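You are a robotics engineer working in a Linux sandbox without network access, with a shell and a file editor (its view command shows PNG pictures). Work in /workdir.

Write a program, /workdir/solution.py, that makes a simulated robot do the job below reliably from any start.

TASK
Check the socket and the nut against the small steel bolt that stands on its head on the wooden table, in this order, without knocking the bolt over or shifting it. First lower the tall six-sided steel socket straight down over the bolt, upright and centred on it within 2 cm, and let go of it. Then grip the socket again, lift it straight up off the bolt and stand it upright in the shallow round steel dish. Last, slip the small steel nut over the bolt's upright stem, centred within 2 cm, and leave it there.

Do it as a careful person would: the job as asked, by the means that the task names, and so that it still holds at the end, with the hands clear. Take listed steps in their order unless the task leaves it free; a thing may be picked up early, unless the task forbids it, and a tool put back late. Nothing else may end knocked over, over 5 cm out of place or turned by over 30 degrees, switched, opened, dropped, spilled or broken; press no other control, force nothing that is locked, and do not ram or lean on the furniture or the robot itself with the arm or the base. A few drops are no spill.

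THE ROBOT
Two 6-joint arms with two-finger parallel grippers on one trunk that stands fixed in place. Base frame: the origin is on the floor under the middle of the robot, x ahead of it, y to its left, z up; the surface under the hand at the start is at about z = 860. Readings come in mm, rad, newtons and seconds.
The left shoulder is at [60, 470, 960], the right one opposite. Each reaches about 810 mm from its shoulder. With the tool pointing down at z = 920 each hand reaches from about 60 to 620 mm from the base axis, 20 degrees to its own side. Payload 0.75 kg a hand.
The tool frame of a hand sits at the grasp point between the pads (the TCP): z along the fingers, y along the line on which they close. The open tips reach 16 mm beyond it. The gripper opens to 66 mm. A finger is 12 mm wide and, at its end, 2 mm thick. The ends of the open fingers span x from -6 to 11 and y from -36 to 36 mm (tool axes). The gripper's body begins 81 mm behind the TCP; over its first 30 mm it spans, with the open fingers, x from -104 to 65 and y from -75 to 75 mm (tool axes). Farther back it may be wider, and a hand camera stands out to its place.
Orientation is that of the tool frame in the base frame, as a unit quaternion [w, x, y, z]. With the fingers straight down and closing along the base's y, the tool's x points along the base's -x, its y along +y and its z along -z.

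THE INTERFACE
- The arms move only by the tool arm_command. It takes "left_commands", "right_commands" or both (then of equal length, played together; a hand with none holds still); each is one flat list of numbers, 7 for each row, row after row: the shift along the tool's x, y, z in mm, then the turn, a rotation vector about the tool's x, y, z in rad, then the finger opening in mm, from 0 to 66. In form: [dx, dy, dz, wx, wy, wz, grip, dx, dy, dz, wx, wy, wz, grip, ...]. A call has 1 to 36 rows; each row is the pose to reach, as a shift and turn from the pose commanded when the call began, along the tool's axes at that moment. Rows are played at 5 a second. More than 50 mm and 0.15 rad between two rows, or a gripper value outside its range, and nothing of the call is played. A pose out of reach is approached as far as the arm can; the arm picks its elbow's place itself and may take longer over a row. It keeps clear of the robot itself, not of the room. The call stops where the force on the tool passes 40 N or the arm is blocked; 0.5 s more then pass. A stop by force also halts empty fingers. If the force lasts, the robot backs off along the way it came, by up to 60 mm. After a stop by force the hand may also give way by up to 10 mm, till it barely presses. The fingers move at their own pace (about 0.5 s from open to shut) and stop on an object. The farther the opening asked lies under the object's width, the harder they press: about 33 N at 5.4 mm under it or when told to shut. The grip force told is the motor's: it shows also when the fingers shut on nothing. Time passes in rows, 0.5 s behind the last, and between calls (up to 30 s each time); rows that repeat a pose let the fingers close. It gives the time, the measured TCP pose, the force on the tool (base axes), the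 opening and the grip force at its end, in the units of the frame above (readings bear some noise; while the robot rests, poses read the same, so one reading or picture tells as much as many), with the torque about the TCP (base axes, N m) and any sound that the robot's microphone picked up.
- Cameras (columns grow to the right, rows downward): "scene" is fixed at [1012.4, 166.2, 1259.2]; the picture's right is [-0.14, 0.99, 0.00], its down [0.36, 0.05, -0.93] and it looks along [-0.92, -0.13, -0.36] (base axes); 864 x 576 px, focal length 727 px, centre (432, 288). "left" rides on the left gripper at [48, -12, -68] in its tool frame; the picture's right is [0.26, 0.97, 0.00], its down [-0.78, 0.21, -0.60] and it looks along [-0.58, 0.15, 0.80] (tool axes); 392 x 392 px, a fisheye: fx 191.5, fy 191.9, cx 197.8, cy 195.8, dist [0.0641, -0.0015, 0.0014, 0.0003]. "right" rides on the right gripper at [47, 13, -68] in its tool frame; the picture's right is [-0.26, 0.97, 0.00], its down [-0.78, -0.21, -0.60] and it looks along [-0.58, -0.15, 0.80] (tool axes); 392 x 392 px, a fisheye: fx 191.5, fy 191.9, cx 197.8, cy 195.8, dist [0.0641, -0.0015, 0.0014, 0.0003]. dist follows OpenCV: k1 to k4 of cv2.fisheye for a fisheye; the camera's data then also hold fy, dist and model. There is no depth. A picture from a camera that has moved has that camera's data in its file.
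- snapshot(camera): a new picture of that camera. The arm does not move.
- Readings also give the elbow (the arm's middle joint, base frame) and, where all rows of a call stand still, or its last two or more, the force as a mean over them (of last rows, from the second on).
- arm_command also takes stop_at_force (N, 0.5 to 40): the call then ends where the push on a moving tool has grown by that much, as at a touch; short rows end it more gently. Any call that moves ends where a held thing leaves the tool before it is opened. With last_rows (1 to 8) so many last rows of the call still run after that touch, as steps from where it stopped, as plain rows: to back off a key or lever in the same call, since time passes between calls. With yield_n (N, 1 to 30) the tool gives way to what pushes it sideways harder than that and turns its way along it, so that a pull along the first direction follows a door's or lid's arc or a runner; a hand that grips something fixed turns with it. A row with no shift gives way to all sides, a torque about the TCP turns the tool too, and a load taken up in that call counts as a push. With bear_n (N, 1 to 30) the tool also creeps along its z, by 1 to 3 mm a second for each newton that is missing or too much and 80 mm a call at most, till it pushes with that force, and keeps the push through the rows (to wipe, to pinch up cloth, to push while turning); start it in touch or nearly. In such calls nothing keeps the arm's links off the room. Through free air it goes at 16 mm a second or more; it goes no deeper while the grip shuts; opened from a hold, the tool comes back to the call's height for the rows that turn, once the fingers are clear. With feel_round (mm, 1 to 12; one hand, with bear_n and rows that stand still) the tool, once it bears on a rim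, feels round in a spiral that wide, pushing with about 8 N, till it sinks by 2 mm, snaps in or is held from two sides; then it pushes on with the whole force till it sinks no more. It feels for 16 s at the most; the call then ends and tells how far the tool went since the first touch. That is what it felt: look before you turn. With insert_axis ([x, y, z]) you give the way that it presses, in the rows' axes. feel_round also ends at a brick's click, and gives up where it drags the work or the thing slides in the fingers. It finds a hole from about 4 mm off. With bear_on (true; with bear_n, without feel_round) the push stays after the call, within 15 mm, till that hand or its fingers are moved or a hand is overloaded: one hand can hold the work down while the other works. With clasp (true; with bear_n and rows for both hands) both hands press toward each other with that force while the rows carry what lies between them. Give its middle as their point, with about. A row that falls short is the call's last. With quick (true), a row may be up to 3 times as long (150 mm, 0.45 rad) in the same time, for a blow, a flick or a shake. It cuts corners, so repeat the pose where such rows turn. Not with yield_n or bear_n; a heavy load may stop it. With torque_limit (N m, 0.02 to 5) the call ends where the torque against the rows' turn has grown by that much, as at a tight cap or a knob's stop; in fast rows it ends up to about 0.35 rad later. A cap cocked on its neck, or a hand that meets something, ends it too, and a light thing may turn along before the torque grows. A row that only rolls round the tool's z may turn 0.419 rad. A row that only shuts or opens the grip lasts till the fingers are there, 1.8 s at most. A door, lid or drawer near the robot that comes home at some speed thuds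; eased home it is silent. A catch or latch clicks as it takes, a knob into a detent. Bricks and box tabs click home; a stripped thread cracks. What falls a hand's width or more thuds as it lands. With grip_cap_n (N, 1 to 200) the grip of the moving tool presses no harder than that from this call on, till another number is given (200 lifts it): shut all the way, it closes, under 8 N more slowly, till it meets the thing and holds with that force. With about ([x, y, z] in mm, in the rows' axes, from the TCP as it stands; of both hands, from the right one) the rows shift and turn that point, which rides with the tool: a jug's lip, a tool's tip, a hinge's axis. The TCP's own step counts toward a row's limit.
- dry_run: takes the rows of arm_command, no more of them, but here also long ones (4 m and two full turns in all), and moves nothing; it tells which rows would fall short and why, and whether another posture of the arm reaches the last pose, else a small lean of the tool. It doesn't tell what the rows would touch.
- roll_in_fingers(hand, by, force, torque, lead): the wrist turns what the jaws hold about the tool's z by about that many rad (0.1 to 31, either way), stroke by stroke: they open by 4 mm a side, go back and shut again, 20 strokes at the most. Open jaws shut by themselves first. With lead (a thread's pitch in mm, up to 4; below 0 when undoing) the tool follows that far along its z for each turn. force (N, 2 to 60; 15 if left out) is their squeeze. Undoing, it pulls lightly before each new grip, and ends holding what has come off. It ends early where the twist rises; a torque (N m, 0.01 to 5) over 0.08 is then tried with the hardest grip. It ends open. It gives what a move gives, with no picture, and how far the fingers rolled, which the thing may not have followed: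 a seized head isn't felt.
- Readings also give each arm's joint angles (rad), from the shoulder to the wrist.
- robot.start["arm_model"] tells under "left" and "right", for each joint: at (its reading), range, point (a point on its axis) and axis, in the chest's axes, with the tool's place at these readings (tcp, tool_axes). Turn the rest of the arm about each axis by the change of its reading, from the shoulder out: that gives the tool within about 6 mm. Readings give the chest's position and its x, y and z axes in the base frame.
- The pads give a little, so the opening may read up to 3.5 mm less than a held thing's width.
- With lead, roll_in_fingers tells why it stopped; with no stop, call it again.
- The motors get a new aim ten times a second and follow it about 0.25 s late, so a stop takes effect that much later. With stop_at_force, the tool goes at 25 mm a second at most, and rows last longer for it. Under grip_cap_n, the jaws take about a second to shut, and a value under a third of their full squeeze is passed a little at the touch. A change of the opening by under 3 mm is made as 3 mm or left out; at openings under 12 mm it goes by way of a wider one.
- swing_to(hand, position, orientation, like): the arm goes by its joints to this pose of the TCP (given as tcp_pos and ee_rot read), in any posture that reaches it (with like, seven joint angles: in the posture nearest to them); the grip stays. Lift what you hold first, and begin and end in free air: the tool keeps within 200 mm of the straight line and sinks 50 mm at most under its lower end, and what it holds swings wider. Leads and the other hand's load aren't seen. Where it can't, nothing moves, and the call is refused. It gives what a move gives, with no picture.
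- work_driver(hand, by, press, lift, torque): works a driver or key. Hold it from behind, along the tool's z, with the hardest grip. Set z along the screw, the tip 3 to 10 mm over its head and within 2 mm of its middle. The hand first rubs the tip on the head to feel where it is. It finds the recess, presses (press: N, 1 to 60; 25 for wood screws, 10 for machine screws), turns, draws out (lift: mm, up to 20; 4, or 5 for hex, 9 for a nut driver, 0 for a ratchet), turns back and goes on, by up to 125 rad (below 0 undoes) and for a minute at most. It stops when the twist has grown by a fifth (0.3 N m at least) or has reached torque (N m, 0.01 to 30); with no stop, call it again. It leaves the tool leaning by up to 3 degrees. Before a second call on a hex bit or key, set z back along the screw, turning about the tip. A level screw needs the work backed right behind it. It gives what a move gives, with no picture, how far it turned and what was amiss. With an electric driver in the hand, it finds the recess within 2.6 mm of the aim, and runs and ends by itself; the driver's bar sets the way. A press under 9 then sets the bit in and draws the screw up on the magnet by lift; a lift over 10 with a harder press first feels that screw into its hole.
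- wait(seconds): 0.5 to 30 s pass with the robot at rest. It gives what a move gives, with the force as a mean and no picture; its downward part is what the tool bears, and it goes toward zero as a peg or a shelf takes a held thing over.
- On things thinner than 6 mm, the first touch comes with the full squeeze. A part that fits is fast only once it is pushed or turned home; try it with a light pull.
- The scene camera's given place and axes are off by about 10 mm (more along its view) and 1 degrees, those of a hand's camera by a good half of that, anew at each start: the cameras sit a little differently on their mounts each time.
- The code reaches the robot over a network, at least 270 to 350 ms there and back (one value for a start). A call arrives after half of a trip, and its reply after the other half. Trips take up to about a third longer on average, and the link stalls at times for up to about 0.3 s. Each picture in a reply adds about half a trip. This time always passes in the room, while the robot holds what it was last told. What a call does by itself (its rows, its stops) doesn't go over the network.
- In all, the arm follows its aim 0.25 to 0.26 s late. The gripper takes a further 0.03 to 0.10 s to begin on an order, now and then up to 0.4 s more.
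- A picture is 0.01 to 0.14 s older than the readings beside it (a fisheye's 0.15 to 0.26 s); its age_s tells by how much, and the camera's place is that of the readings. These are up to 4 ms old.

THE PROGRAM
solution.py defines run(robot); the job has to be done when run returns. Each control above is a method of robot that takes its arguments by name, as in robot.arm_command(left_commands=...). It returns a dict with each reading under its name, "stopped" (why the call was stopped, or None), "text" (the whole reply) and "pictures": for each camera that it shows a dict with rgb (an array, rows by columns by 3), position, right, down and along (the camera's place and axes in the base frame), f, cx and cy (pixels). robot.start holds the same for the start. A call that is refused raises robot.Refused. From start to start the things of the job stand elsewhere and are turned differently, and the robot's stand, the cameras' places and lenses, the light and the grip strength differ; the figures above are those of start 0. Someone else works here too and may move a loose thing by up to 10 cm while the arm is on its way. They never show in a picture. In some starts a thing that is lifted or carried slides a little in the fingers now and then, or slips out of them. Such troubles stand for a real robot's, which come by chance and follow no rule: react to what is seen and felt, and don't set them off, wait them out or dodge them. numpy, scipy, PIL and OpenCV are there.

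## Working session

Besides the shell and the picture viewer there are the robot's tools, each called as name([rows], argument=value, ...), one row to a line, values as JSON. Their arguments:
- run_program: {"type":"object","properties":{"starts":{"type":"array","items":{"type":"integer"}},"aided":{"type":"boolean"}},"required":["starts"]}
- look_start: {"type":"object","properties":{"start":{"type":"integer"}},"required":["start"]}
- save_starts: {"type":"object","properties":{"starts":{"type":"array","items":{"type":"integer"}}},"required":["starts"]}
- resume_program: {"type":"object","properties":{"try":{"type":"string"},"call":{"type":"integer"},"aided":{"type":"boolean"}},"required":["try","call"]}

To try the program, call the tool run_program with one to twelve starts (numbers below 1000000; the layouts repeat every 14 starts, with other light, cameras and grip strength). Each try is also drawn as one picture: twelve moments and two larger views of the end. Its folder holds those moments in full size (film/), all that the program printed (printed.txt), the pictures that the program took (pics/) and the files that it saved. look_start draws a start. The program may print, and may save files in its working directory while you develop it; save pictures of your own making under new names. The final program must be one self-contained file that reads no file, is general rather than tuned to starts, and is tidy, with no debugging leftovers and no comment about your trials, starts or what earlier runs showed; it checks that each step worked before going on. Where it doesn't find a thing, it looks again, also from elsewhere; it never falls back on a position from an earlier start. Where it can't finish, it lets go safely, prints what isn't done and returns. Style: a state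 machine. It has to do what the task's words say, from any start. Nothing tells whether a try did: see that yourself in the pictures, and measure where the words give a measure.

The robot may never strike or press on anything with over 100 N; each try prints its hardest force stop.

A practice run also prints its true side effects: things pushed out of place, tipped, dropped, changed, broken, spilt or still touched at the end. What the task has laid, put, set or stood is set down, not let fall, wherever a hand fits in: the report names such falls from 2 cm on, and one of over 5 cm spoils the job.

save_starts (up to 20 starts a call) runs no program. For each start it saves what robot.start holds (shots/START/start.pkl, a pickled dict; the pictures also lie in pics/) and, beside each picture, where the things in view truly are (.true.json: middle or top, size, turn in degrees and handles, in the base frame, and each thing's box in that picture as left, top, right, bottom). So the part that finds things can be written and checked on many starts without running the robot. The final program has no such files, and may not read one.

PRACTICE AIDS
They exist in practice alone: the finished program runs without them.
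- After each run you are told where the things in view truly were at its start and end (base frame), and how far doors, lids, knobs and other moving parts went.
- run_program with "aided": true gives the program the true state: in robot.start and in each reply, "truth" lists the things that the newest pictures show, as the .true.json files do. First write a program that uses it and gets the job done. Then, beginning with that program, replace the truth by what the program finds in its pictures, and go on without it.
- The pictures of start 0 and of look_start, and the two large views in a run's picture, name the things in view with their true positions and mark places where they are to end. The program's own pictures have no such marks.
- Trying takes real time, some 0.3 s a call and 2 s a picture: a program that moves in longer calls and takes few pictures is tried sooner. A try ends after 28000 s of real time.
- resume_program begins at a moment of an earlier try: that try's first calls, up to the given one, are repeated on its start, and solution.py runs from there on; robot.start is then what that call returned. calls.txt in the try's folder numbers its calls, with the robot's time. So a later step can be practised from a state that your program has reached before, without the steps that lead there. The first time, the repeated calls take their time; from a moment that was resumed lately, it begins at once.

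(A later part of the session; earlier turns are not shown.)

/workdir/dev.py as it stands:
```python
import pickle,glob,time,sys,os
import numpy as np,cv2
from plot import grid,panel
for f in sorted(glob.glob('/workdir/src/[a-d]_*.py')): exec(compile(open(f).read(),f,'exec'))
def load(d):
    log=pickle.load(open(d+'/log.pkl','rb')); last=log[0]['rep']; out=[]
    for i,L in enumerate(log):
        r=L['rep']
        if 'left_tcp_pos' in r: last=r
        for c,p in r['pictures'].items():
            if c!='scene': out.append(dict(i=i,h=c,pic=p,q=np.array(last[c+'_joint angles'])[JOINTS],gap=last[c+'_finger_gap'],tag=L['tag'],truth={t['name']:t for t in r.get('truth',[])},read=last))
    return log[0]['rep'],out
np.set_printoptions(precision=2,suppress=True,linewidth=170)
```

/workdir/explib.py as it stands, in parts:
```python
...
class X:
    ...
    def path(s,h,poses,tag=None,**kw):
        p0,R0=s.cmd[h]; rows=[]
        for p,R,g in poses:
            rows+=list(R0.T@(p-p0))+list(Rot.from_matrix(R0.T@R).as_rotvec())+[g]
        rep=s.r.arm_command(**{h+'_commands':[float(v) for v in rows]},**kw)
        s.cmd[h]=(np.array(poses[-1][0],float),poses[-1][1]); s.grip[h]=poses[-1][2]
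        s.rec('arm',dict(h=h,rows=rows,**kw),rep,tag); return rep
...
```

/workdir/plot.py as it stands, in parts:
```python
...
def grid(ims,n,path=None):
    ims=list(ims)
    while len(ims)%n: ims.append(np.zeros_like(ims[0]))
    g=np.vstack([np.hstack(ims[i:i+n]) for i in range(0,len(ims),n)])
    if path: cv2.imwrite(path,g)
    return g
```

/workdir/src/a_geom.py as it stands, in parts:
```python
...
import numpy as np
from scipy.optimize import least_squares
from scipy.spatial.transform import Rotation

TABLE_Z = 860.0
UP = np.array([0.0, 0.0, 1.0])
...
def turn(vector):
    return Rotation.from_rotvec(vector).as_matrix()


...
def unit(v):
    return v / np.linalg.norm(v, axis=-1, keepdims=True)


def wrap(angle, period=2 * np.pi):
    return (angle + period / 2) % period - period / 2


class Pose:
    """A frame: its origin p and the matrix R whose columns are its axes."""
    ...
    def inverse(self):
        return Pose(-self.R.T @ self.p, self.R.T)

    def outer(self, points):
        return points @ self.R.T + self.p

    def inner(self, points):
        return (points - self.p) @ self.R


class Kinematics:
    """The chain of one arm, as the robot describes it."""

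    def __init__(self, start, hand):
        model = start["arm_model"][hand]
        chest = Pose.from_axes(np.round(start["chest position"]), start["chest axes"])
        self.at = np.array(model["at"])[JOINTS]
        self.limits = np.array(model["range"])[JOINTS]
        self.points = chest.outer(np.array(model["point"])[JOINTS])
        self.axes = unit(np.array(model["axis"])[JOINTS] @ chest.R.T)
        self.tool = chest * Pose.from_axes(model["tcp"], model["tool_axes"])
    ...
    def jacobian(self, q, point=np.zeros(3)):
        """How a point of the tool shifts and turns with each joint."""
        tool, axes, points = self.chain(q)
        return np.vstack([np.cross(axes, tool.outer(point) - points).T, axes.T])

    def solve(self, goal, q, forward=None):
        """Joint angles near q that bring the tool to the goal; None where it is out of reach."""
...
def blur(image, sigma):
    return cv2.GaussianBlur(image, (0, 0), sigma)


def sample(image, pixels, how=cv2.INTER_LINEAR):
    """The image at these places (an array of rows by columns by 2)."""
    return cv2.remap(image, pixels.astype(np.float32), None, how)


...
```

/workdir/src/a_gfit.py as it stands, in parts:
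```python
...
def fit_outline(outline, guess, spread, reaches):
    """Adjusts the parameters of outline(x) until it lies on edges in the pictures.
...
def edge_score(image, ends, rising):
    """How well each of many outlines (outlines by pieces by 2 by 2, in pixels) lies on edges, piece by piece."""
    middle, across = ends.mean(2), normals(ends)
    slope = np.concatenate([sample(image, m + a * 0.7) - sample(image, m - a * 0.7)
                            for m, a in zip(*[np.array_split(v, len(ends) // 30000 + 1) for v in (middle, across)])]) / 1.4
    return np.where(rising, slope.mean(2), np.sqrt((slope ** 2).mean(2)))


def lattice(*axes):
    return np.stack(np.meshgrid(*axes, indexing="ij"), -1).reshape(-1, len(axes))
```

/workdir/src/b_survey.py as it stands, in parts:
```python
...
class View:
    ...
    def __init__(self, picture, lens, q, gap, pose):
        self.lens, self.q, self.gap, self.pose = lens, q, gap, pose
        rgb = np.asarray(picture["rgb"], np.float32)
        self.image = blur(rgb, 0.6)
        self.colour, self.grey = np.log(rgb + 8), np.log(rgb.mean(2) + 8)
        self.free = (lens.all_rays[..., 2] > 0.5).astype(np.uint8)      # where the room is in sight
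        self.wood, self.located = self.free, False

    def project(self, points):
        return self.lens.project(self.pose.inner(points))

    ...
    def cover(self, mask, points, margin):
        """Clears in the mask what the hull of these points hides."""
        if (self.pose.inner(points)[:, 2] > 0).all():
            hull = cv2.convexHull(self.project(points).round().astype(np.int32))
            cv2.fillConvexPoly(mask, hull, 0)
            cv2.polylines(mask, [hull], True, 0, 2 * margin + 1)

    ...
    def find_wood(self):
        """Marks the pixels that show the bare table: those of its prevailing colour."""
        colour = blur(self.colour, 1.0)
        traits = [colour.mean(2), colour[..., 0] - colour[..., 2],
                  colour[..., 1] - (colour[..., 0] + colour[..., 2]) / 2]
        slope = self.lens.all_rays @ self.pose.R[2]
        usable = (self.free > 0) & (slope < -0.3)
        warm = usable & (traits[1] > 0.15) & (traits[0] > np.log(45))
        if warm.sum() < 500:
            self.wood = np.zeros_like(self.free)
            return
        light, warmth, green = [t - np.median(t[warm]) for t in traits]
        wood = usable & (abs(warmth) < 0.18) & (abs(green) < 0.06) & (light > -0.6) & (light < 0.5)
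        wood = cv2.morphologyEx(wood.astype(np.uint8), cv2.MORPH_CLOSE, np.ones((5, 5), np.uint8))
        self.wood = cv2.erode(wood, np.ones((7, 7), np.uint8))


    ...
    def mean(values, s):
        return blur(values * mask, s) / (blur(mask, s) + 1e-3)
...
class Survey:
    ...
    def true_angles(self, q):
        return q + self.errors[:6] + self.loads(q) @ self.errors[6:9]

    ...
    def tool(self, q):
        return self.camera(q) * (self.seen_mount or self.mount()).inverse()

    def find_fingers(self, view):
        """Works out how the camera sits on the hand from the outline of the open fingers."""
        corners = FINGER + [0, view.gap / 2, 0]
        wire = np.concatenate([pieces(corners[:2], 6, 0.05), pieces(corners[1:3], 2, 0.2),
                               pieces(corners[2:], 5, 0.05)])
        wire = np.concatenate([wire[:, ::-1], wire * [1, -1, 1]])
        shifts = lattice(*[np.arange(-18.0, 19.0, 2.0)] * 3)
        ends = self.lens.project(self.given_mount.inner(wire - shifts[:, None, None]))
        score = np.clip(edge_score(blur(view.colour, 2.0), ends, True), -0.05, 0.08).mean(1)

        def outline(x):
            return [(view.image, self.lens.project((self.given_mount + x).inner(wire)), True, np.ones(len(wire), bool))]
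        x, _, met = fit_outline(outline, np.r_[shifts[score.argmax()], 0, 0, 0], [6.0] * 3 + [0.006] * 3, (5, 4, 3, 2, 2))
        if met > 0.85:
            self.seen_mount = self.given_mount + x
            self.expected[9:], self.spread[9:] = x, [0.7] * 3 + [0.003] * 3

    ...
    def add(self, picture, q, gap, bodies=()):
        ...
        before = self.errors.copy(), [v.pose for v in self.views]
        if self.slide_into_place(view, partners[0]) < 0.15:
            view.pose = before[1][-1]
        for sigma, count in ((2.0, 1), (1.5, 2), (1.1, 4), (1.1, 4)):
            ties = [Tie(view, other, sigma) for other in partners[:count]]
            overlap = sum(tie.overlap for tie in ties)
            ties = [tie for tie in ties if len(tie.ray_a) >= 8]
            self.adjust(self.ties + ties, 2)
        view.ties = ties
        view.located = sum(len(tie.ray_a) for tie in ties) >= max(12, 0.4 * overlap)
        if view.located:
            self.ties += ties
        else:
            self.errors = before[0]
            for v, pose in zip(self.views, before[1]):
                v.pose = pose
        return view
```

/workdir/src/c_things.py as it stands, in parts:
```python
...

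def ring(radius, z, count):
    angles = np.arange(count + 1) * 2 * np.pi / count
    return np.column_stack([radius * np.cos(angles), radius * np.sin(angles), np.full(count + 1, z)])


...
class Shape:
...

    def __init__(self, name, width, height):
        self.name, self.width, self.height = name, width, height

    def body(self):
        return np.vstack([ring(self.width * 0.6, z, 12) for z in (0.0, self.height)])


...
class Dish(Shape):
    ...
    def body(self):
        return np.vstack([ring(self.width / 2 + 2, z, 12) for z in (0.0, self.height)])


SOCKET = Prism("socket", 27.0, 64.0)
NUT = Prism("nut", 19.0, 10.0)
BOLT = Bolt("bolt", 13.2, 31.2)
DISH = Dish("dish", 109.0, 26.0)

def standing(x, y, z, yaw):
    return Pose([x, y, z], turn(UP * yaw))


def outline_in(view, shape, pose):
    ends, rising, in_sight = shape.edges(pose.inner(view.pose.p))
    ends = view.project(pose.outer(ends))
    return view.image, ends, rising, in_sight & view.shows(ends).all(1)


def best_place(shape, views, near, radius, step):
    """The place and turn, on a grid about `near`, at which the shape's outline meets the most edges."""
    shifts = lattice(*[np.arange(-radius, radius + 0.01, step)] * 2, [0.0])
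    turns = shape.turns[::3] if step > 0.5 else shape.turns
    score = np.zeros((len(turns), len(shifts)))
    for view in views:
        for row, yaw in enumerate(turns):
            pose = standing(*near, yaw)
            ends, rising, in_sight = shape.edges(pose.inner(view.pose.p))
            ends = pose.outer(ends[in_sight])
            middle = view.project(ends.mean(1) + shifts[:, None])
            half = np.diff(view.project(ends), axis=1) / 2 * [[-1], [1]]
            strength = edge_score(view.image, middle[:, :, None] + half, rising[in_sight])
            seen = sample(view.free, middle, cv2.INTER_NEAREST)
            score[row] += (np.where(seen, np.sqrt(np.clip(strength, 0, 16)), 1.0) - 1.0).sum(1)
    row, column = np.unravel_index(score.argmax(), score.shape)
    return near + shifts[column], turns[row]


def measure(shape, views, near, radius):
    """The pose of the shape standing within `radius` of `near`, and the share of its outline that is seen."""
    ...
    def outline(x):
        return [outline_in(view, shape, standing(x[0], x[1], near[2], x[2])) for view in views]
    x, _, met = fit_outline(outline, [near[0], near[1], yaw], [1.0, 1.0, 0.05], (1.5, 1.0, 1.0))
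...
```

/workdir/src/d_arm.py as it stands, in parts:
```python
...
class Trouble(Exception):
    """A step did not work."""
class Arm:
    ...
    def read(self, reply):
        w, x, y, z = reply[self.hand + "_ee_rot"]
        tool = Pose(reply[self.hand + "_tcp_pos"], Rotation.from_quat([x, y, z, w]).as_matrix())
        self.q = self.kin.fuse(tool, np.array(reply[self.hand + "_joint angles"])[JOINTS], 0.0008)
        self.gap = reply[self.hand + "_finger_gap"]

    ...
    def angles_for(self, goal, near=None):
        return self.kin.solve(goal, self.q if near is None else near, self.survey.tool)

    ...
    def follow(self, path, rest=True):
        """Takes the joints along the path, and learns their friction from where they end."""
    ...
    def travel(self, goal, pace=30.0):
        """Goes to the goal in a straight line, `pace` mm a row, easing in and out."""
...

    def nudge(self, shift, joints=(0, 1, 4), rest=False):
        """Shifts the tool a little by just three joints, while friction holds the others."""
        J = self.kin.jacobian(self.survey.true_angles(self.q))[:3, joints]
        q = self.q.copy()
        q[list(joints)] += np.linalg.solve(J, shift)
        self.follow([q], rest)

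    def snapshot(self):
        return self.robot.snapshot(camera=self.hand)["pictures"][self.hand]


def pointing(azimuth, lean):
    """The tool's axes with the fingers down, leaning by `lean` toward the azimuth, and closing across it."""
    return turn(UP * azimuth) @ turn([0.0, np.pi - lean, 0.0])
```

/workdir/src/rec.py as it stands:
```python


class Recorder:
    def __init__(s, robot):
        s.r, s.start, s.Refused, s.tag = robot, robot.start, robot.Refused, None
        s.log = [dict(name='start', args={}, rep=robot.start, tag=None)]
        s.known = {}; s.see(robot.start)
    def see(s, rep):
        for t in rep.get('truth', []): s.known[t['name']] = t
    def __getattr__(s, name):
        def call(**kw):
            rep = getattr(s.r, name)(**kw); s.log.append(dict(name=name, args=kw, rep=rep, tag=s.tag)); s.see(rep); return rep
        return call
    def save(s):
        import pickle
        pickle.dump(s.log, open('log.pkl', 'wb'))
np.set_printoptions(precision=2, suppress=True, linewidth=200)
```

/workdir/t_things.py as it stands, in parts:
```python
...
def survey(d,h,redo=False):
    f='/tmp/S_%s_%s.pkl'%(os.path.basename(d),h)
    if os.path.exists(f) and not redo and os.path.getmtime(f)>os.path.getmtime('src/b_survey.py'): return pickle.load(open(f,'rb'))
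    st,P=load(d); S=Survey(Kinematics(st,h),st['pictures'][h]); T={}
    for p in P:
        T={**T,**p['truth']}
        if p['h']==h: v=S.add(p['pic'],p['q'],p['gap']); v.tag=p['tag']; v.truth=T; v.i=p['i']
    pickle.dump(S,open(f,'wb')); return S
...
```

```bash
cd /workdir && python3 - <<'E'
s=open('src/b_survey.py').read()
s=s.replace('''        self.image = blur(rgb, 0.6)
        self.colour, self.grey = np.log(rgb + 8), np.log(rgb.mean(2) + 8)
''','''        self.image, self.grey = blur(rgb, 0.6), np.log(rgb.mean(2) + 8)
''')
s=s.replace('colour = blur(self.colour, 1.0)','colour = blur(np.log(self.image + 8), 0.8)')
s=s.replace('blur(view.colour, 2.0)','blur(np.log(view.image + 8), 1.9)')
s=s.replace('        view.ties = ties\n','')
s+='''

class Ground:
    """How high the clutter on the table may stand: space is empty where bare wood was seen through it."""

    CELL = 10.0
    XS, YS, LEVELS = np.arange(100.0, 800.0, CELL), np.arange(-500.0, 500.0, CELL), np.arange(0.0, 200.0, CELL)

    def __init__(self):
        self.points = lattice(self.XS, self.YS, TABLE_Z + self.LEVELS).reshape(-1, len(self.LEVELS), 3)
        self.seen, self.bare = np.zeros((2,) + self.points.shape[:2], int)

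    def add(self, view):
        where = view.project(self.points)
        below = unit(self.points - view.pose.p)[..., 2] < -0.3
        self.seen += below & (sample(view.free, where, cv2.INTER_NEAREST) > 0)
        self.bare += below & (sample(view.wood, where, cv2.INTER_NEAREST) > 0)

    def heights(self, places):
        """The height of each cell, with the things of the job at their known places."""
        empty = self.bare > 0.15 * self.seen
        heights = np.cumprod(~empty, axis=1).sum(1) * self.CELL
        cells = self.points[:, 0, :2]
        heights[cells[:, 0] < np.percentile(cells[empty[:, 0], 0], 1) + self.CELL] = 0.0    # before the table's edge
        for shape, pose in sorted(places.items(), key=lambda item: item[0].height):
            heights[np.linalg.norm(cells - pose.p[:2], axis=1) < shape.width * 0.6 + 15] = pose.p[2] - TABLE_Z + shape.height
        return cv2.dilate(heights.reshape(len(self.XS), len(self.YS)), np.ones((3, 3), np.uint8))

    def under(self, heights, points):
        """The level of whatever stands under each point."""
        cell = np.round((points[..., :2] - self.points[0, 0, :2]) / self.CELL).astype(int)
        cell = np.clip(cell, 0, np.array(heights.shape) - 1)
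        return TABLE_Z + heights[cell[..., 0], cell[..., 1]]
'''
open('src/b_survey.py','w').write(s)

s=open('src/c_things.py').read()
s+='''

def measure_held(shape, view, tool, held):
    """The pose of a thing between the fingers, in the tool's axes, and the share of its outline that is seen."""
    def shifted(x):
        return tool * (Pose(PAD, np.eye(3)) + x) * (held + -PAD)

    def outline(x):
        return [outline_in(view, shape, shifted(x))]
    down = -tool.R[2]
    slides = np.arange(-4.0, 16.0, 0.25)
    _, _, rising, in_sight = outline(np.zeros(3))[0]
    ends = np.array([outline(down * slide)[0][1][in_sight] for slide in slides])
    slide = slides[np.sqrt(np.clip(edge_score(view.image, ends, rising[in_sight]), 0, 16)).sum(1).argmax()]
    x, _, met = fit_outline(outline, np.r_[down * slide, 0, 0, 0], [0.3, 0.3, 0.5, 0.004, 0.01, 0.01], (2.0, 1.5, 1.0))
    return tool.inverse() * shifted(x), met
'''
s=s.replace('''def ring(radius''','''PAD = np.array([4.3, 0.0, 11.0])          # the point between the pads that is put on a thing's axis
TOE = np.array([9.9, 0.0, 16.0])          # the lowest corner of a leaning fingertip


def ring(radius''',1)
s=s.replace('''    def __init__(self, name, width, height):
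        super().__init__(name, width, height)
        self.hole = 0.45 * width
''','''    def __init__(self, name, width, height, grip_height):
        super().__init__(name, width, height)
        self.hole, self.grip_height = 0.45 * width, grip_height

    def grasp(self, lean):
        """Its pose in the tool's axes when it is gripped across two flats at this lean."""
        R = pointing(0.0, lean)
        return Pose(np.r_[-(R @ PAD)[:2], self.grip_height - (R @ TOE)[2]], R).inverse()
''').replace('27.0, 64.0)','27.0, 64.0, 42.0)').replace('19.0, 10.0)','19.0, 10.0, 1.8)')
open('src/c_things.py','w').write(s)

s=open('src/d_arm.py').read()
i=s.index('\n\ndef pointing(')
p=s[i:]; s=s[:i]
g=open('src/a_geom.py').read()
g=g.replace('\n\nclass Kinematics:',p+'''

def standing(foot, yaw):
    return Pose(foot, turn(UP * yaw))


def heading(vector):
    return np.arctan2(vector[1], vector[0])


def across(a, b):
    """The level distance between two places."""
    return np.linalg.norm((a - b)[..., :2], axis=-1)


class Kinematics:''').replace('from scipy.optimize import least_squares\n','')
open('src/a_geom.py','w').write(g)
a=s.index('    def nudge('); b=s.index('    def snapshot(')
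s=s[:a]+'''    def nudge(self, step):
        """Turns some joints a little, while friction holds the others."""
        self.follow([self.q + step], rest=False)

    def set_fingers(self, *openings):
        """Takes the fingers through these openings with the arm at rest."""
        self.grip = openings[-1]
        rows = [float(v) for opening in openings for v in (0, 0, 0, 0, 0, 0, opening)]
        self.read(self.robot.arm_command(**{self.hand + "_commands": rows}))

'''+s[b:]
open('src/d_arm.py','w').write(s)
s=open('src/c_things.py').read()
s=s.replace('''def standing(x, y, z, yaw):
    return Pose([x, y, z], turn(UP * yaw))


''','').replace('standing(*near, yaw)','standing(near, yaw)').replace('standing(x[0], x[1], near[2], x[2])','standing([x[0], x[1], near[2]], x[2])')
open('src/c_things.py','w').write(s)
E
cat > src/e_hand.py <<'E'


# ---------------------------------------------------------------- looking, gripping and setting down

def slab(x, y, z):
    return lattice(np.linspace(-x[0], x[1], 3 + int(sum(x) / 30)), np.linspace(-y, y, 3 + int(y / 15)), [z])


# The undersides of the finger roots, their rail, the camera and the motor housing, in the tool's axes.
HULL = np.vstack([slab((25, 28), 50, -45), slab((20, 20), 75, -81), slab((-42, 66), 26, -64), slab((104, -50), 28, -105)])


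class Hand(Arm):
    """An arm with its camera, what it knows of the table, and the thing it holds."""

    def __init__(self, robot, hand, places):
        super().__init__(robot, hand)
        self.side = np.sign(self.kin.shoulder[1])
        self.places, self.ground = places, Ground()
        self.load, self.held = None, None

    def look(self):
        """Takes and locates a picture, and checks in it how the held thing sits."""
        bodies = [pose.outer(shape.body()) for shape, pose in self.places.items()]
        if self.load:
            bodies.append((self.tool() * self.held).outer(self.load.body()))
        view = self.survey.add(self.snapshot(), self.q, self.gap, bodies)
        self.q = view.q
        if self.load:
            held, met = measure_held(self.load, view, self.tool(), self.held)
            note("held", self.load.name, held - self.held, met)
            self.held = held
            view.cover(view.free, (self.tool() * self.held).outer(self.load.body()), 2)
        self.ground.add(view)
        note("look", view.pose.p, view.located)
        return view

    def outward(self, place):
        return heading(place - self.kin.shoulder)

    def reaches(self, pose):
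        """Whether the arm takes this pose with its elbow well bent and its wrist clear of a lock."""
        facing_it = np.array([-self.side * self.outward(pose.p), 0.5, 1.5, 0.0, 0.9, 0.0])
        q = self.kin.solve(pose + (self.kin.pose(self.q) - self.tool()), facing_it)
        return q is not None and q[2] > 0.95 and q[4] > 0.25 and abs(q[5]) < 2.6

    def leaning(self, place, azimuth, least=0.15):
        """The most upright pose in which the tool reaches the place."""
        for lean in np.arange(least, 1.0, 0.04):
            pose = Pose(place, pointing(azimuth, lean))
            if self.reaches(pose):
                return pose
        raise Trouble(f"the {self.hand} hand cannot reach {place.round()}")

    def lowest_parts(self):
        if self.load:
            return self.held.outer(ring(self.load.width * 0.6, 0.0, 6))
        return TOE + [[0, self.grip / 2, 0], [0, 0, 0], [0, -self.grip / 2, 0]]

    def clearance(self, heights, pose, parts=HULL):
        points = pose.outer(parts)
        return points[:, 2] - self.ground.under(heights, points)

    def move_over(self, goal):
        """Rises as far as the things on the way demand, goes across, and comes down to the goal."""
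        start, heights = self.tool(), self.ground.heights(self.places)
        way, parts = goal - start, np.vstack([HULL, self.lowest_parts()])
        level = max(start.p[2], goal.p[2])
        if across(goal.p, start.p) > 40:
            for share in np.linspace(0, 1, int(across(goal.p, start.p) / 10) + 2):
                pose = start + way * share
                level = max(level, pose.p[2] + 8 - self.clearance(heights, pose, parts).min())
        level = min(level, max(start.p[2], goal.p[2], TABLE_Z + 200))
        note("move over", start.p, goal.p, level)
        for pose in (start + UP * (level - start.p[2]), goal + UP * (level - goal.p[2]), goal):
            if np.abs((pose - self.tool()) * [1, 1, 1, 200, 200, 200]).max() > 5:
                self.travel(pose, 15.0 if self.load else 30.0)

    def park(self):
        self.move_over(Pose([200.0, 330 * self.side, TABLE_Z + 270], pointing(-0.8 * self.side, 0.2)))

    def survey_table(self):
        """Looks over this arm's side of the table from above."""
        views = []
        for x, y, height in ((290, 200, 230), (290, 110, 210), (310, 10, 210), (420, 30, 210), (440, 150, 210)):
            place = np.array([x, y * self.side, TABLE_Z + height])
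            self.travel(self.leaning(place, self.outward(place) + 0.5 * self.side))
            views.append(self.look())
        return views

    def confirm(self, shape, views, radius=3.0):
        """Measures a thing anew near its known place."""
        pose, met = measure(shape, views, self.places[shape].p, radius)
        note("confirm", shape.name, len(views), pose.p, pose.p - self.places[shape].p, met)
        self.places[shape] = pose
        return pose

    def inspect(self, shape):
        """Finds a thing about its last known place with the empty hand."""
        place = self.places[shape].p
        azimuth, views = self.outward(place), []
        for aside in (25.0, -25.0):
            spot = standing(place, azimuth).outer(np.array([-10.0, aside, shape.height / 2 + 100]))
            self.move_over(self.leaning(spot, azimuth))
            views.append(self.look())
        self.places[shape] = Pose(seed(self, shape, place), np.eye(3))
        return self.confirm(shape, views, 24.0)

    def crowding(self, heights, pose):
        room = self.clearance(heights, pose)
        return np.maximum(10 - room, 0).max() / 20 + (room < 10).sum() / 20

    def best_turn(self, place, held, azimuths, heights):
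        """The cost and the best of the azimuths for holding a thing at the place; None where none is in reach."""
        options = []
        for azimuth in azimuths:
            aside = wrap(azimuth - self.outward(place))
            pose = standing(place, azimuth) * held.inverse()
            if abs(aside) < 1.9:
                options.append((self.crowding(heights, pose) + 0.2 * aside ** 2, azimuth, pose))
        for cost, azimuth, pose in sorted(options, key=lambda option: option[0]):
            if self.reaches(pose) and self.reaches(pose + UP * 50):
                return cost, azimuth
        return None

    def free_turns(self, place):
        return self.outward(place) + np.arange(-1.5, 1.6, 0.25)

    def plan_grasp(self, shape, target):
        """The azimuth and lean at which the thing is best taken, so that it can also be put at the target."""
        pose, plans = self.places[shape], []
        heights = self.ground.heights({s: p for s, p in self.places.items()})
        flats = heading(pose.R[:, 0]) + np.arange(6) * np.pi / 3
        for lean in np.arange(0.2, 0.95, 0.05):
            if plans and lean > min(plans)[0]:
                break
            put = self.best_turn(target, shape.grasp(lean), self.free_turns(target), heights)
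            take = put and self.best_turn(pose.p, shape.grasp(lean), flats, heights)
            if take:
                plans.append((lean + put[0] + take[0], take[1], lean))
        if not plans:
            raise Trouble(f"the {self.hand} hand cannot take the {shape.name} to its place")
        note("plan", shape.name, min(plans), wrap(min(plans)[1] - self.outward(pose.p)))
        return min(plans)[1:]

    def pick(self, shape, target):
        """Grips the thing where it stands."""
        self.inspect(shape)
        azimuth, lean = self.plan_grasp(shape, target)

        def goal():
            return standing(self.places[shape].p, azimuth) * shape.grasp(lean).inverse()
        above = shape.height - shape.grip_height
        self.grip = 50.0
        self.move_over(goal() + UP * (above + 30))
        views = [self.look()]
        self.confirm(shape, views)
        self.travel(goal() + UP * 12, 8.0)
        views.append(self.look())
        self.confirm(shape, views)
        self.lower(goal() * Pose(PAD, np.eye(3)), PAD, 1.0)
        self.confirm(shape, views + [self.look()])
        note("at grasp", goal().inner(self.tool().p), self.tool().p - goal().p)
        self.set_fingers(shape.width + 14, shape.width + 8, shape.width + 3, shape.width - 2, 0.0, 0.0)
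        if abs(self.gap - shape.width) > 2.5:
            raise Trouble(f"the fingers shut to {self.gap} mm and not on the {shape.name}")
        pose = self.confirm(shape, [self.look()])
        del self.places[shape]
        self.load, self.held = shape, self.tool().inverse() * standing(pose.p, azimuth + wrap(heading(pose.R[:, 0]) - azimuth, np.pi / 3))
        note("gripped", self.gap, self.held - shape.grasp(lean))

    def steps_to(self, point, place):
        """The turns of waist, shoulder and wrist that take a point of the tool to the place, and their effects."""
        J = self.kin.jacobian(self.survey.true_angles(self.q), point)[:3]
        step = np.zeros(6)
        step[[0, 1, 4]] = np.linalg.solve(J[:, [0, 1, 4]], place - self.tool().outer(point))
        return step, J * step

    def lower(self, goal, point, within, stride=4.0):
        """Brings a point of the tool straight down to the goal. Tells how far above it the point came to rest."""
        friction, stalls = self.friction.copy(), 0
        for _ in range(40):
            height = self.tool().outer(point)[2] - goal.p[2]
            if height < within or stalls >= 3:
                break
            drop = min(stride, max(0.7 * height, 1.2))
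            self.nudge(self.steps_to(point, goal.p + UP * (height - drop))[0])
            sunk = height - (self.tool().outer(point)[2] - goal.p[2])
            note("lower", self.tool().outer(point) - goal.p, drop)
            stalls = stalls + 1 if sunk < 0.25 * drop else 0
            if not stalls:
                friction = self.friction.copy()
        self.friction = friction
        return height

    def rise(self, by):
        """Goes straight up, the first part slowly."""
        start = self.tool()
        for height in (3.0, 7.0, 12.0):
            self.nudge(self.steps_to(PAD, start.outer(PAD) + UP * height)[0])
            note("rise", self.tool().outer(PAD) - start.outer(PAD))
        self.travel(start + UP * by, 6.0)
        note("rise", self.tool().outer(PAD) - start.outer(PAD))

    def release(self):
        shape = self.load
        self.places[shape] = self.tool() * self.held
        self.load = self.held = None
        self.set_fingers(*shape.width + np.array([-4.0, -1.0, 2.5, 6.0, 12.0, 20.0, 20.0]))

    def holding_at(self, foot, azimuth):
        return standing(foot, azimuth) * self.held.inverse()

    def bring_to(self, shape, height):
        """Carries the load over the shape, its foot at this height, and measures the shape from beside it."""
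        place = self.places[shape].p
        best = self.best_turn(place + UP * height, self.held, self.free_turns(place), self.ground.heights(self.places))
        if not best:
            raise Trouble(f"the {self.hand} hand cannot reach the {shape.name}")
        azimuth, views, w = best[1], [], self.load.width
        for offset in ((0, 0, 30), (0.6 * w, w, 6), (0.6 * w, -w, 6)):
            spot = standing(self.places[shape].p, azimuth).outer(offset + UP * height)
            self.move_over(self.holding_at(spot, azimuth))
            views.append(self.look())
            if len(views) == 1:
                self.places[shape] = Pose(seed(self, shape, place), np.eye(3))
                self.confirm(shape, views, 24.0)
        self.confirm(shape, views)
        self.travel(self.holding_at(self.places[shape].p + UP * height, azimuth), 8.0)
        views.append(self.look())
        return azimuth, views

    def thread(self, entry, within):
        """Lines the load's foot up over the entry and drops it through by the shoulder alone. Tells if it went in."""
        foot = self.held.p
        for _ in range(25):
            step, effects = self.steps_to(foot, entry)
            miss = np.linalg.norm(effects[:2, [0, 4]].sum(1))
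            note("settle", effects[:, [0, 4]].sum(1), self.tool().outer(foot)[2] - entry[2])
            if miss < within:
                break
            self.nudge(step * [1, 0, 0, 0, 1, 0])
        friction = self.friction.copy()
        for _ in range(6):
            step, effects = self.steps_to(foot, entry - UP * 3.5)
            self.nudge(step * [0, 1, 0, 0, 0, 0])
            note("drop", self.tool().outer(foot) - entry)
            if self.tool().outer(foot)[2] < entry[2] - 2:
                return True
        self.friction = friction
        return False
E
cat > src/f_job.py <<'E'


def run(robot):
    robot = Recorder(robot)
    try: go(robot)
    finally: robot.save()

NAMES={SOCKET:'deep plug socket',NUT:'nut',BOLT:'bolt',DISH:'parts dish'}
def seed(hand, shape, place):
    return np.r_[hand.robot.known[NAMES[shape]]['centre'][:2], place[2]]

def go(robot):
    places={}
    hands=[Hand(robot,h,places) for h in ('right','left')]
    R,L=hands
    for h in hands: h.travel(Pose([200.0, 330 * h.side, TABLE_Z + 270], pointing(-0.8 * h.side, 0.2)))
    robot.tag='survey'
    R.survey_table(); R.park(); L.survey_table(); robot.tag=None
    for s in NAMES: places[s]=Pose(seed(L,s,[0,0,TABLE_Z]),np.eye(3))
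    def tr(): note('TRUTH',{k[:4]:(t['centre'],t['tilt']) for k,t in robot.known.items() if k in NAMES.values()})
    tr(); h=L; robot.tag='s1'
    h.pick(SOCKET,places[BOLT].p); h.rise(25); h.look()
    az,views=h.bring_to(BOLT,BOLT.height+10)
    b=h.confirm(BOLT,views[:-1])
    h.travel(h.holding_at(b.p+UP*14,az),5.0); h.look()
    note('rest',h.lower(b,h.held.p,0.8,3.0)); h.release(); h.rise(50); h.confirm(SOCKET,[h.look()]); tr(); robot.tag='s2'
    h.pick(SOCKET,places[DISH].p+UP*3); h.rise(45); h.look(); tr()
    az,views=h.bring_to(DISH,DISH.height+10)
    d=h.confirm(DISH,views)+UP*DISH.floor
    h.travel(h.holding_at(d.p+UP*12,az),5.0); h.look()
    note('rest',h.lower(d,h.held.p,0.8,3.0)); h.release(); h.rise(50); h.confirm(SOCKET,[h.look()]); tr(); robot.tag='n'
    h=min(hands,key=lambda h:max(across(places[s].p,h.kin.shoulder) for s in(NUT,BOLT)))
    if h is not L: L.park()
    h.pick(NUT,places[BOLT].p+UP*6); h.rise(25); h.look()
    az,views=h.bring_to(BOLT,BOLT.height+7)
    b=h.confirm(BOLT,views[:-1])
    ok=h.thread(b.p+UP*BOLT.height,0.3); h.look(); tr()
    if ok:
        note('rest',h.lower(b+UP*BOLT.head,h.held.p,1.0,3.0)); h.release(); h.rise(50); h.confirm(NUT,[h.look()]); tr()
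        h.park()
E
cat >> src/rec.py <<'E'
def note(*a):
    print(*[np.round(np.array(v)*([1,1,1,1000,1000,1000] if np.shape(v)==(6,) else 1),2) if isinstance(v,(np.ndarray,float,tuple)) else v for v in a],flush=True)
E
cat > build.sh <<'E'
cat src/a_geom.py src/a_gfit.py src/b_survey.py src/c_*.py src/d_arm.py src/rec.py src/e_hand.py src/f_job.py > solution.py
E
sh build.sh; python3 - <<'E'
exec(open('solution.py').read())
import pickle
st=pickle.load(open('shots/0/start.pkl','rb'))
class Rb: start=st
for n in('left','right'):
    h=Hand(Rb,n,{})
    import time; t=time.time()
    for p in ((290,200,1090),(420,30,1070),(346,-11,880)):
        p=np.array(p)*[1,h.side,1]; P=h.leaning(p,h.outward(p)); print(h.angles_for(P),h.outward(p),np.arccos(-P.R[2,2]),time.time()-t)
print(len(HULL))
E
```

```text
[ 0.87 -0.11  1.61  0.    1.5  -0.  ] -0.8652281491096856 0.1500000000000003 0.0041692256927490234
[ 0.88  0.44  0.99  0.    1.24 -0.  ] -0.8850668158886104 0.4700000000000004 0.0436246395111084
[ 1.03  0.7   1.12  0.    1.17 -0.  ] -1.0343608691901653 0.1500000000000003 0.04743695259094238
[ 0.87 -0.11  1.61  0.    1.5  -0.  ] 0.8652281491096856 0.1500000000000003 0.004132747650146484
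[ 0.89  0.44  0.99  0.    1.24 -0.  ] 0.8850668158886104 0.4700000000000004 0.04465842247009277
[ 1.03  0.7   1.12  0.    1.17 -0.  ] 1.0343608691901653 0.1500000000000003 0.04823136329650879
84
```

run_program(starts=[0,1,2], aided=true)

```text
start 0: the program crashed; ended at 79 s after 40 calls; force stops 0; side effects: plug socket is still touched; picture: runs/012_start0/film.png
truly, at the start (base frame, mm): deep plug socket middle [301.0, 215.0, 892.0], turned -7.0 degrees; bolt middle [346.0, -11.0, 876.0], turned -15.0 degrees; parts dish middle [477.0, 74.0, 873.0], turned -150.0 degrees; nut middle [255.0, -118.0, 865.0], turned -74.0 degrees; mixing cup middle [300.0, -250.0, 911.0], turned -90.0 degrees; two-cycle oil bottle cap middle [500.0, -250.0, 1004.0], turned -90.0 degrees; two-cycle oil bottle middle [500.0, -250.0, 935.0], turned -90.0 degrees; shop rag middle [302.0, -322.0, 865.0], its own corners [[343.0, -308.0, 861.0], [337.0, -305.0, 862.0], [327.0, -303.0, 861.0], [333.0, -273.0, 865.0]], 33% lying open; stir stick middle [240.0, -380.0, 863.0], turned -90.0 degrees; rubber stamp middle [620.0, 250.0, 899.0], turned -180.0 degrees; coolant overflow tank middle [610.0, -130.0, 920.0], turned -90.0 degrees; service card middle [600.0, 350.0, 861.0], turned -180.0 degrees; mixing fuel bottle cap middle [450.0, -460.0, 1004.0], turned -90.0 degrees
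truly, at the end (base frame, mm): deep plug socket middle [302.0, 216.0, 892.0], turned -7.0 degrees; bolt middle [346.0, -11.0, 876.0], turned -15.0 degrees; parts dish middle [477.0, 74.0, 873.0], turned -150.0 degrees; nut middle [255.0, -118.0, 865.0], turned -74.0 degrees; mixing cup middle [300.0, -250.0, 911.0], turned -90.0 degrees; stir stick middle [240.0, -380.0, 863.0], turned -90.0 degrees; shop rag middle [302.0, -322.0, 865.0], its own corners [[343.0, -308.0, 861.0], [337.0, -305.0, 862.0], [327.0, -303.0, 861.0], [333.0, -273.0, 865.0]], 33% lying open; mixing fuel bottle cap middle [450.0, -460.0, 1004.0], turned -90.0 degrees; rubber stamp middle [620.0, 250.0, 899.0], turned -180.0 degrees; service card middle [600.0, 350.0, 861.0], turned -180.0 degrees; two-cycle oil bottle cap middle [500.0, -250.0, 1004.0], turned -90.0 degrees; mixing fuel bottle middle [450.0, -460.0, 935.0], turned -90.0 degrees; two-cycle oil bottle middle [500.0, -250.0, 935.0], turned -90.0 degrees; coolant bottle cap middle [560.0, -360.0, 1004.0], turned -90.0 degrees; coolant bottle middle [560.0, -360.0, 935.0], turned -90.0 degrees
look [ 231.25 -205.39 1144.84] False
look [ 237.9  -128.76 1130.83] True
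look [ 253.53  -39.51 1123.18] True
look [ 349.33  -50.66 1107.16] True
look [ 385.42 -153.75 1122.66] True
move over [ 441.51 -149.17 1062.86] [ 200. -330. 1130.] 1130.0
look [ 233.1   207.86 1145.78] False
look [ 247.89  107.61 1122.54] True
look [ 249.48   24.21 1121.03] True
look [ 349.51   38.71 1106.98] True
look [ 386.26  140.69 1127.48] True
TRUTH {'deep': ([301.0, 215.0, 892.0], 0), 'bolt': ([346.0, -11.0, 876.0], 0), 'part': ([477.0, 74.0, 873.0], 0), 'nut': ([255.0, -118.0, 865.0], 0)}
move over [ 439.57  149.83 1067.94] [312.3  239.44 992.  ] 1067.94
look [ 263.18  263.01 1049.71] True
move over [312.34 240.15 990.29] [275.96 205.1  992.  ] 992.0
look [ 226.46  227.99 1050.71] True
confirm socket 2 [310.98 224.37 860.  ] [9.98 9.37 0.  ] 0.86
plan socket [0.2  5.66 0.2 ] 0.15
move over [275.8  205.16 991.42] [312.63 223.19 971.65] 991.42
look [ 256.8  238.2 1029. ] True
confirm socket 1 [310.95 224.16 860.  ] [-0.03 -0.21  0.  ] 0.92
look [257.55 238.03 988.63] True
confirm socket 2 [310.9  223.99 860.  ] [-0.05 -0.17  0.  ] 0.89
lower [ 0.39 -0.02  8.17] 4.0
lower [-0.6  -0.66  3.72] 4.0
lower [1.37 0.35 2.46] 2.61
lower [0.93 0.35 0.54] 1.72
look [259.26 236.91 978.14] True
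confirm socket 3 [310.89 223.89 860.  ] [-0.01 -0.1   0.  ] 0.91
at grasp [-0.54  0.71 -0.45] [0.78 0.32 0.55]
Traceback (most recent call last):
  File "solution.py", line 1084, in run
    try: go(robot)
         ~~^^^^^^^
  File "solution.py", line 1101, in go
    h.pick(SOCKET,places[BOLT].p); h.rise(25); h.look()
    ~~~~~~^^^^^^^^^^^^^^^^^^^^^^^
  File "solution.py", line 994, in pick
    raise Trouble(f"the fingers shut to {self.gap} mm and not on the {shape.name}")
<run_path>.Trouble: the fingers shut to 31.0 mm and not on the socket

start 1: the program crashed; ended at 80 s after 41 calls; force stops 0; side effects: plug socket is still touched; picture: runs/012_start1/film.png
truly, at the start (base frame, mm): deep plug socket middle [290.0, 157.0, 892.0], turned -98.0 degrees; bolt middle [343.0, 87.0, 876.0], turned -98.0 degrees; parts dish middle [474.0, 79.0, 873.0], turned 16.0 degrees; nut middle [300.0, -4.0, 865.0], turned -152.0 degrees; mixing cup middle [300.0, -200.0, 911.0], turned -90.0 degrees; two-cycle oil bottle cap middle [500.0, -200.0, 1004.0], turned -90.0 degrees; shop rag middle [302.0, -272.0, 865.0], its own corners [[343.0, -258.0, 861.0], [337.0, -255.0, 862.0], [327.0, -253.0, 861.0], [333.0, -223.0, 865.0]], 33% lying open; two-cycle oil bottle middle [500.0, -200.0, 935.0], turned -90.0 degrees; stir stick middle [240.0, -330.0, 863.0], turned -90.0 degrees; coolant overflow tank middle [610.0, -80.0, 920.0], turned -90.0 degrees; coolant bottle cap middle [560.0, -310.0, 1004.0], turned -90.0 degrees; mixing fuel bottle cap middle [450.0, -410.0, 1004.0], turned -90.0 degrees; coolant bottle middle [560.0, -310.0, 935.0], turned -90.0 degrees; mixing fuel bottle middle [450.0, -410.0, 935.0], turned -90.0 degrees
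truly, at the end (base frame, mm): deep plug socket middle [291.0, 158.0, 892.0], turned -98.0 degrees; bolt middle [343.0, 87.0, 876.0], turned -98.0 degrees; parts dish middle [474.0, 79.0, 873.0], turned 16.0 degrees; nut middle [300.0, -4.0, 865.0], turned -152.0 degrees; stir stick middle [240.0, -330.0, 863.0], turned -90.0 degrees; mixing cup middle [300.0, -200.0, 911.0], turned -90.0 degrees; mixing fuel bottle cap middle [450.0, -410.0, 1004.0], turned -90.0 degrees; shop rag middle [302.0, -272.0, 865.0], its own corners [[343.0, -258.0, 861.0], [337.0, -255.0, 862.0], [327.0, -253.0, 861.0], [333.0, -223.0, 865.0]], 33% lying open; mixing fuel bottle middle [450.0, -410.0, 935.0], turned -90.0 degrees; two-cycle oil bottle cap middle [500.0, -200.0, 1004.0], turned -90.0 degrees; rubber stamp middle [620.0, 300.0, 899.0], turned -180.0 degrees; coolant bottle cap middle [560.0, -310.0, 1004.0], turned -90.0 degrees; two-cycle oil bottle middle [500.0, -200.0, 935.0], turned -90.0 degrees; service card middle [600.0, 400.0, 861.0], turned -180.0 degrees; coolant overflow tank middle [610.0, -80.0, 920.0], turned -90.0 degrees; coolant bottle middle [560.0, -310.0, 935.0], turned -90.0 degrees
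look [ 229.04 -202.69 1145.4 ] False
look [ 228.68 -135.95 1128.32] True
look [ 244.49  -33.37 1121.05] True
look [ 346.1   -46.72 1103.5 ] True
look [ 379.29 -146.8  1125.79] True
move over [ 440.49 -149.94 1064.77] [ 200. -330. 1130.] 1130.0
look [ 232.28  204.5  1145.1 ] False
look [ 248.17  126.65 1129.52] True
look [ 257.62   37.73 1120.68] True
look [ 357.11   51.81 1108.44] True
look [ 391.69  151.62 1120.07] True
TRUTH {'deep': ([290.0, 157.0, 892.0], 0), 'bolt': ([343.0, 87.0, 876.0], 0), 'part': ([474.0, 79.0, 873.0], 0), 'nut': ([300.0, -4.0, 865.0], 0)}
move over [ 442.37  148.02 1060.05] [304.22 179.86 992.  ] 1060.05
look [ 268.42  217.55 1053.46] True
move over [303.81 179.51 994.43] [263.93 150.25 992.  ] 994.43
look [ 228.74  187.85 1051.59] True
confirm socket 2 [293.05 152.66 860.  ] [ 3.05 -4.34  0.  ] 0.92
plan socket [0.21 5.11 0.2 ] -0.24
move over [263.95 150.17 992.22] [293.83 150.78 971.65] 992.22
look [ 267.91  196.89 1029.1 ] True
confirm socket 1 [293.01 152.65 860.  ] [-0.04 -0.01  0.  ] 0.77
look [268.2  197.1  987.72] True
confirm socket 2 [293.23 152.55 860.  ] [ 0.22 -0.09  0.  ] 0.87
lower [0.18 2.13 6.92] 4.0
lower [-0.65 -1.04  3.96] 4.0
lower [-0.78 -0.91  1.71] 2.77
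lower [ 0.37  0.37 -0.16] 1.2
look [269.87 196.42 977.54] True
confirm socket 3 [293.35 152.52 860.  ] [ 0.12 -0.03  0.  ] 0.89
at grasp [-0.92  0.98  0.5 ] [ 1.29 -0.54 -0.31]
Traceback (most recent call last):
  File "solution.py", line 1084, in run
    try: go(robot)
         ~~^^^^^^^
  File "solution.py", line 1101, in go
    h.pick(SOCKET,places[BOLT].p); h.rise(25); h.look()
    ~~~~~~^^^^^^^^^^^^^^^^^^^^^^^
  File "solution.py", line 994, in pick
    raise Trouble(f"the fingers shut to {self.gap} mm and not on the {shape.name}")
<run_path>.Trouble: the fingers shut to 31.0 mm and not on the socket

start 2: the program crashed; ended at 77 s after 39 calls; force stops 0; side effects: plug socket is still touched; picture: runs/012_start2/film.png
truly, at the start (base frame, mm): deep plug socket middle [240.0, 59.0, 892.0], turned -17.0 degrees; bolt middle [358.0, 15.0, 876.0], turned -158.0 degrees; parts dish middle [454.0, -20.0, 873.0], turned 99.0 degrees; nut middle [341.0, -211.0, 865.0], turned -177.0 degrees; two-cycle oil bottle cap middle [500.0, -300.0, 1004.0], turned -90.0 degrees; mixing cup middle [300.0, -300.0, 911.0], turned -90.0 degrees; two-cycle oil bottle middle [500.0, -300.0, 935.0], turned -90.0 degrees; shop rag middle [302.0, -372.0, 865.0], its own corners [[342.0, -358.0, 861.0], [337.0, -355.0, 862.0], [327.0, -353.0, 861.0], [333.0, -323.0, 865.0]], 33% lying open; coolant bottle cap middle [560.0, -410.0, 1004.0], turned -90.0 degrees; coolant overflow tank middle [610.0, -180.0, 920.0], turned -90.0 degrees; mixing fuel bottle cap middle [450.0, -510.0, 1004.0], turned -90.0 degrees; coolant bottle middle [560.0, -410.0, 935.0], turned -90.0 degrees; stir stick middle [240.0, -430.0, 863.0], turned -90.0 degrees; mixing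 fuel bottle middle [450.0, -510.0, 935.0], turned -90.0 degrees; rubber stamp middle [620.0, 200.0, 899.0], turned 180.0 degrees; service card middle [600.0, 300.0, 861.0], turned 180.0 degrees
truly, at the end (base frame, mm): deep plug socket middle [240.0, 58.0, 892.0], turned -17.0 degrees; bolt middle [358.0, 15.0, 876.0], turned -158.0 degrees; parts dish middle [454.0, -20.0, 873.0], turned 99.0 degrees; nut middle [341.0, -211.0, 865.0], turned -177.0 degrees; mixing cup middle [300.0, -300.0, 911.0], turned -90.0 degrees; shop rag middle [302.0, -372.0, 865.0], its own corners [[342.0, -358.0, 861.0], [337.0, -355.0, 862.0], [327.0, -353.0, 861.0], [333.0, -323.0, 865.0]], 33% lying open; stir stick middle [240.0, -430.0, 863.0], turned -90.0 degrees; two-cycle oil bottle cap middle [500.0, -300.0, 1004.0], turned -90.0 degrees; mixing fuel bottle cap middle [450.0, -510.0, 1004.0], turned -90.0 degrees; two-cycle oil bottle middle [500.0, -300.0, 935.0], turned -90.0 degrees; mixing fuel bottle middle [450.0, -510.0, 935.0], turned -90.0 degrees; coolant bottle cap middle [560.0, -410.0, 1004.0], turned -90.0 degrees; rubber stamp middle [620.0, 200.0, 899.0], turned 180.0 degrees; coolant bottle middle [560.0, -410.0, 935.0], turned -90.0 degrees; service card middle [600.0, 300.0, 861.0], turned 180.0 degrees; coolant overflow tank middle [610.0, -180.0, 920.0], turned -90.0 degrees
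look [ 233.4  -210.4  1145.01] False
look [ 225.43 -133.93 1131.35] True
look [ 244.12  -36.45 1119.54] True
look [ 341.27  -50.82 1107.76] True
look [ 376.81 -149.05 1127.27] True
move over [ 439.15 -148.14 1065.2 ] [ 200. -330. 1130.] 1130.0
look [ 231.5   207.6  1147.32] False
look [ 208.06  141.23 1142.24] True
look [ 239.37   41.1  1127.  ] True
look [ 333.57   55.03 1110.1 ] True
look [ 369.08  152.96 1139.6 ] True
TRUTH {'deep': ([240.0, 59.0, 892.0], 0), 'bolt': ([358.0, 15.0, 876.0], 0), 'part': ([454.0, -20.0, 873.0], 0), 'nut': ([341.0, -211.0, 865.0], 0)}
move over [ 438.61  149.72 1071.6 ] [258.9   78.18 992.  ] 1071.6
look [ 222.07  135.29 1062.72] True
move over [260.02  75.56 995.95] [213.09  58.14 992.  ] 995.95
look [ 174.89  117.48 1060.26] True
confirm socket 2 [227.94  56.25 860.  ] [-12.06  -2.75   0.  ] 0.93
plan socket [0.23 5.46 0.2 ] 0.36
move over [212.49  59.11 992.1 ] [229.32  54.77 971.65] 992.1
look [ 169.66  100.95 1038.5 ] True
confirm socket 1 [227.95  56.56 860.  ] [0.  0.3 0. ] 0.91
look [173.15 100.82 996.67] True
confirm socket 2 [228.15  56.41 860.  ] [ 0.2  -0.15  0.  ] 0.94
lower [ 1.39 -1.18 10.18] 4.0
lower [ 1.23 -0.87  6.09] 4.0
lower [-1.51  1.15  0.46] 4.0
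look [171.88 100.23 986.3 ] True
confirm socket 3 [228.14  56.39 860.  ] [-0.   -0.02  0.  ] 0.96
at grasp [ 1.96 -0.46 -0.76] [-1.74  1.21  0.35]
Traceback (most recent call last):
  File "solution.py", line 1084, in run
    try: go(robot)
         ~~^^^^^^^
  File "solution.py", line 1101, in go
    h.pick(SOCKET,places[BOLT].p); h.rise(25); h.look()
    ~~~~~~^^^^^^^^^^^^^^^^^^^^^^^
  File "solution.py", line 994, in pick
    raise Trouble(f"the fingers shut to {self.gap} mm and not on the {shape.name}")
<run_path>.Trouble: the fingers shut to 31.3 mm and not on the socket
```

```bash
cd /workdir && ls runs/012_start0/pics | tail -3; ls runs/007*/pics | head -30 | tr '\n' ' '; python3 - <<'E'
from dev import *
ims=[]
for d in ('runs/012_start0','runs/012_start1'):
    st,P=load(d); ims.append(cv2.resize(P[-1]['pic']['rgb'][100:392,50:342,::-1],None,fx=1.5,fy=1.5))
for d in sorted(glob.glob('runs/00[478]*')):
    if not os.path.exists(d+'/log.pkl'): continue
    st,P=load(d); Q=[p for p in P if 15<p['gap']<32]
    if Q: print(d,Q[0]['gap']); ims.append(cv2.resize(Q[0]['pic']['rgb'][100:392,50:342,::-1],None,fx=1.5,fy=1.5))
grid(ims[:6],3,'pics/a.png')
E
```

```text
044_left.png
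050_left.json
050_left.png
000_left.json 000_left.png 000_right.json 000_right.png 000_scene.json 000_scene.png 009_scene.json 009_scene.png 026_left.json 026_left.png 028_scene.json 028_scene.png 049_left.json 049_left.png 050_scene.json 050_scene.png 073_left.json 073_left.png 074_scene.json 074_scene.png 094_left.json 094_left.png 096_scene.json 096_scene.png runs/004_start0 27.1
runs/007_start0 26.7
runs/008_start0 17.8
```

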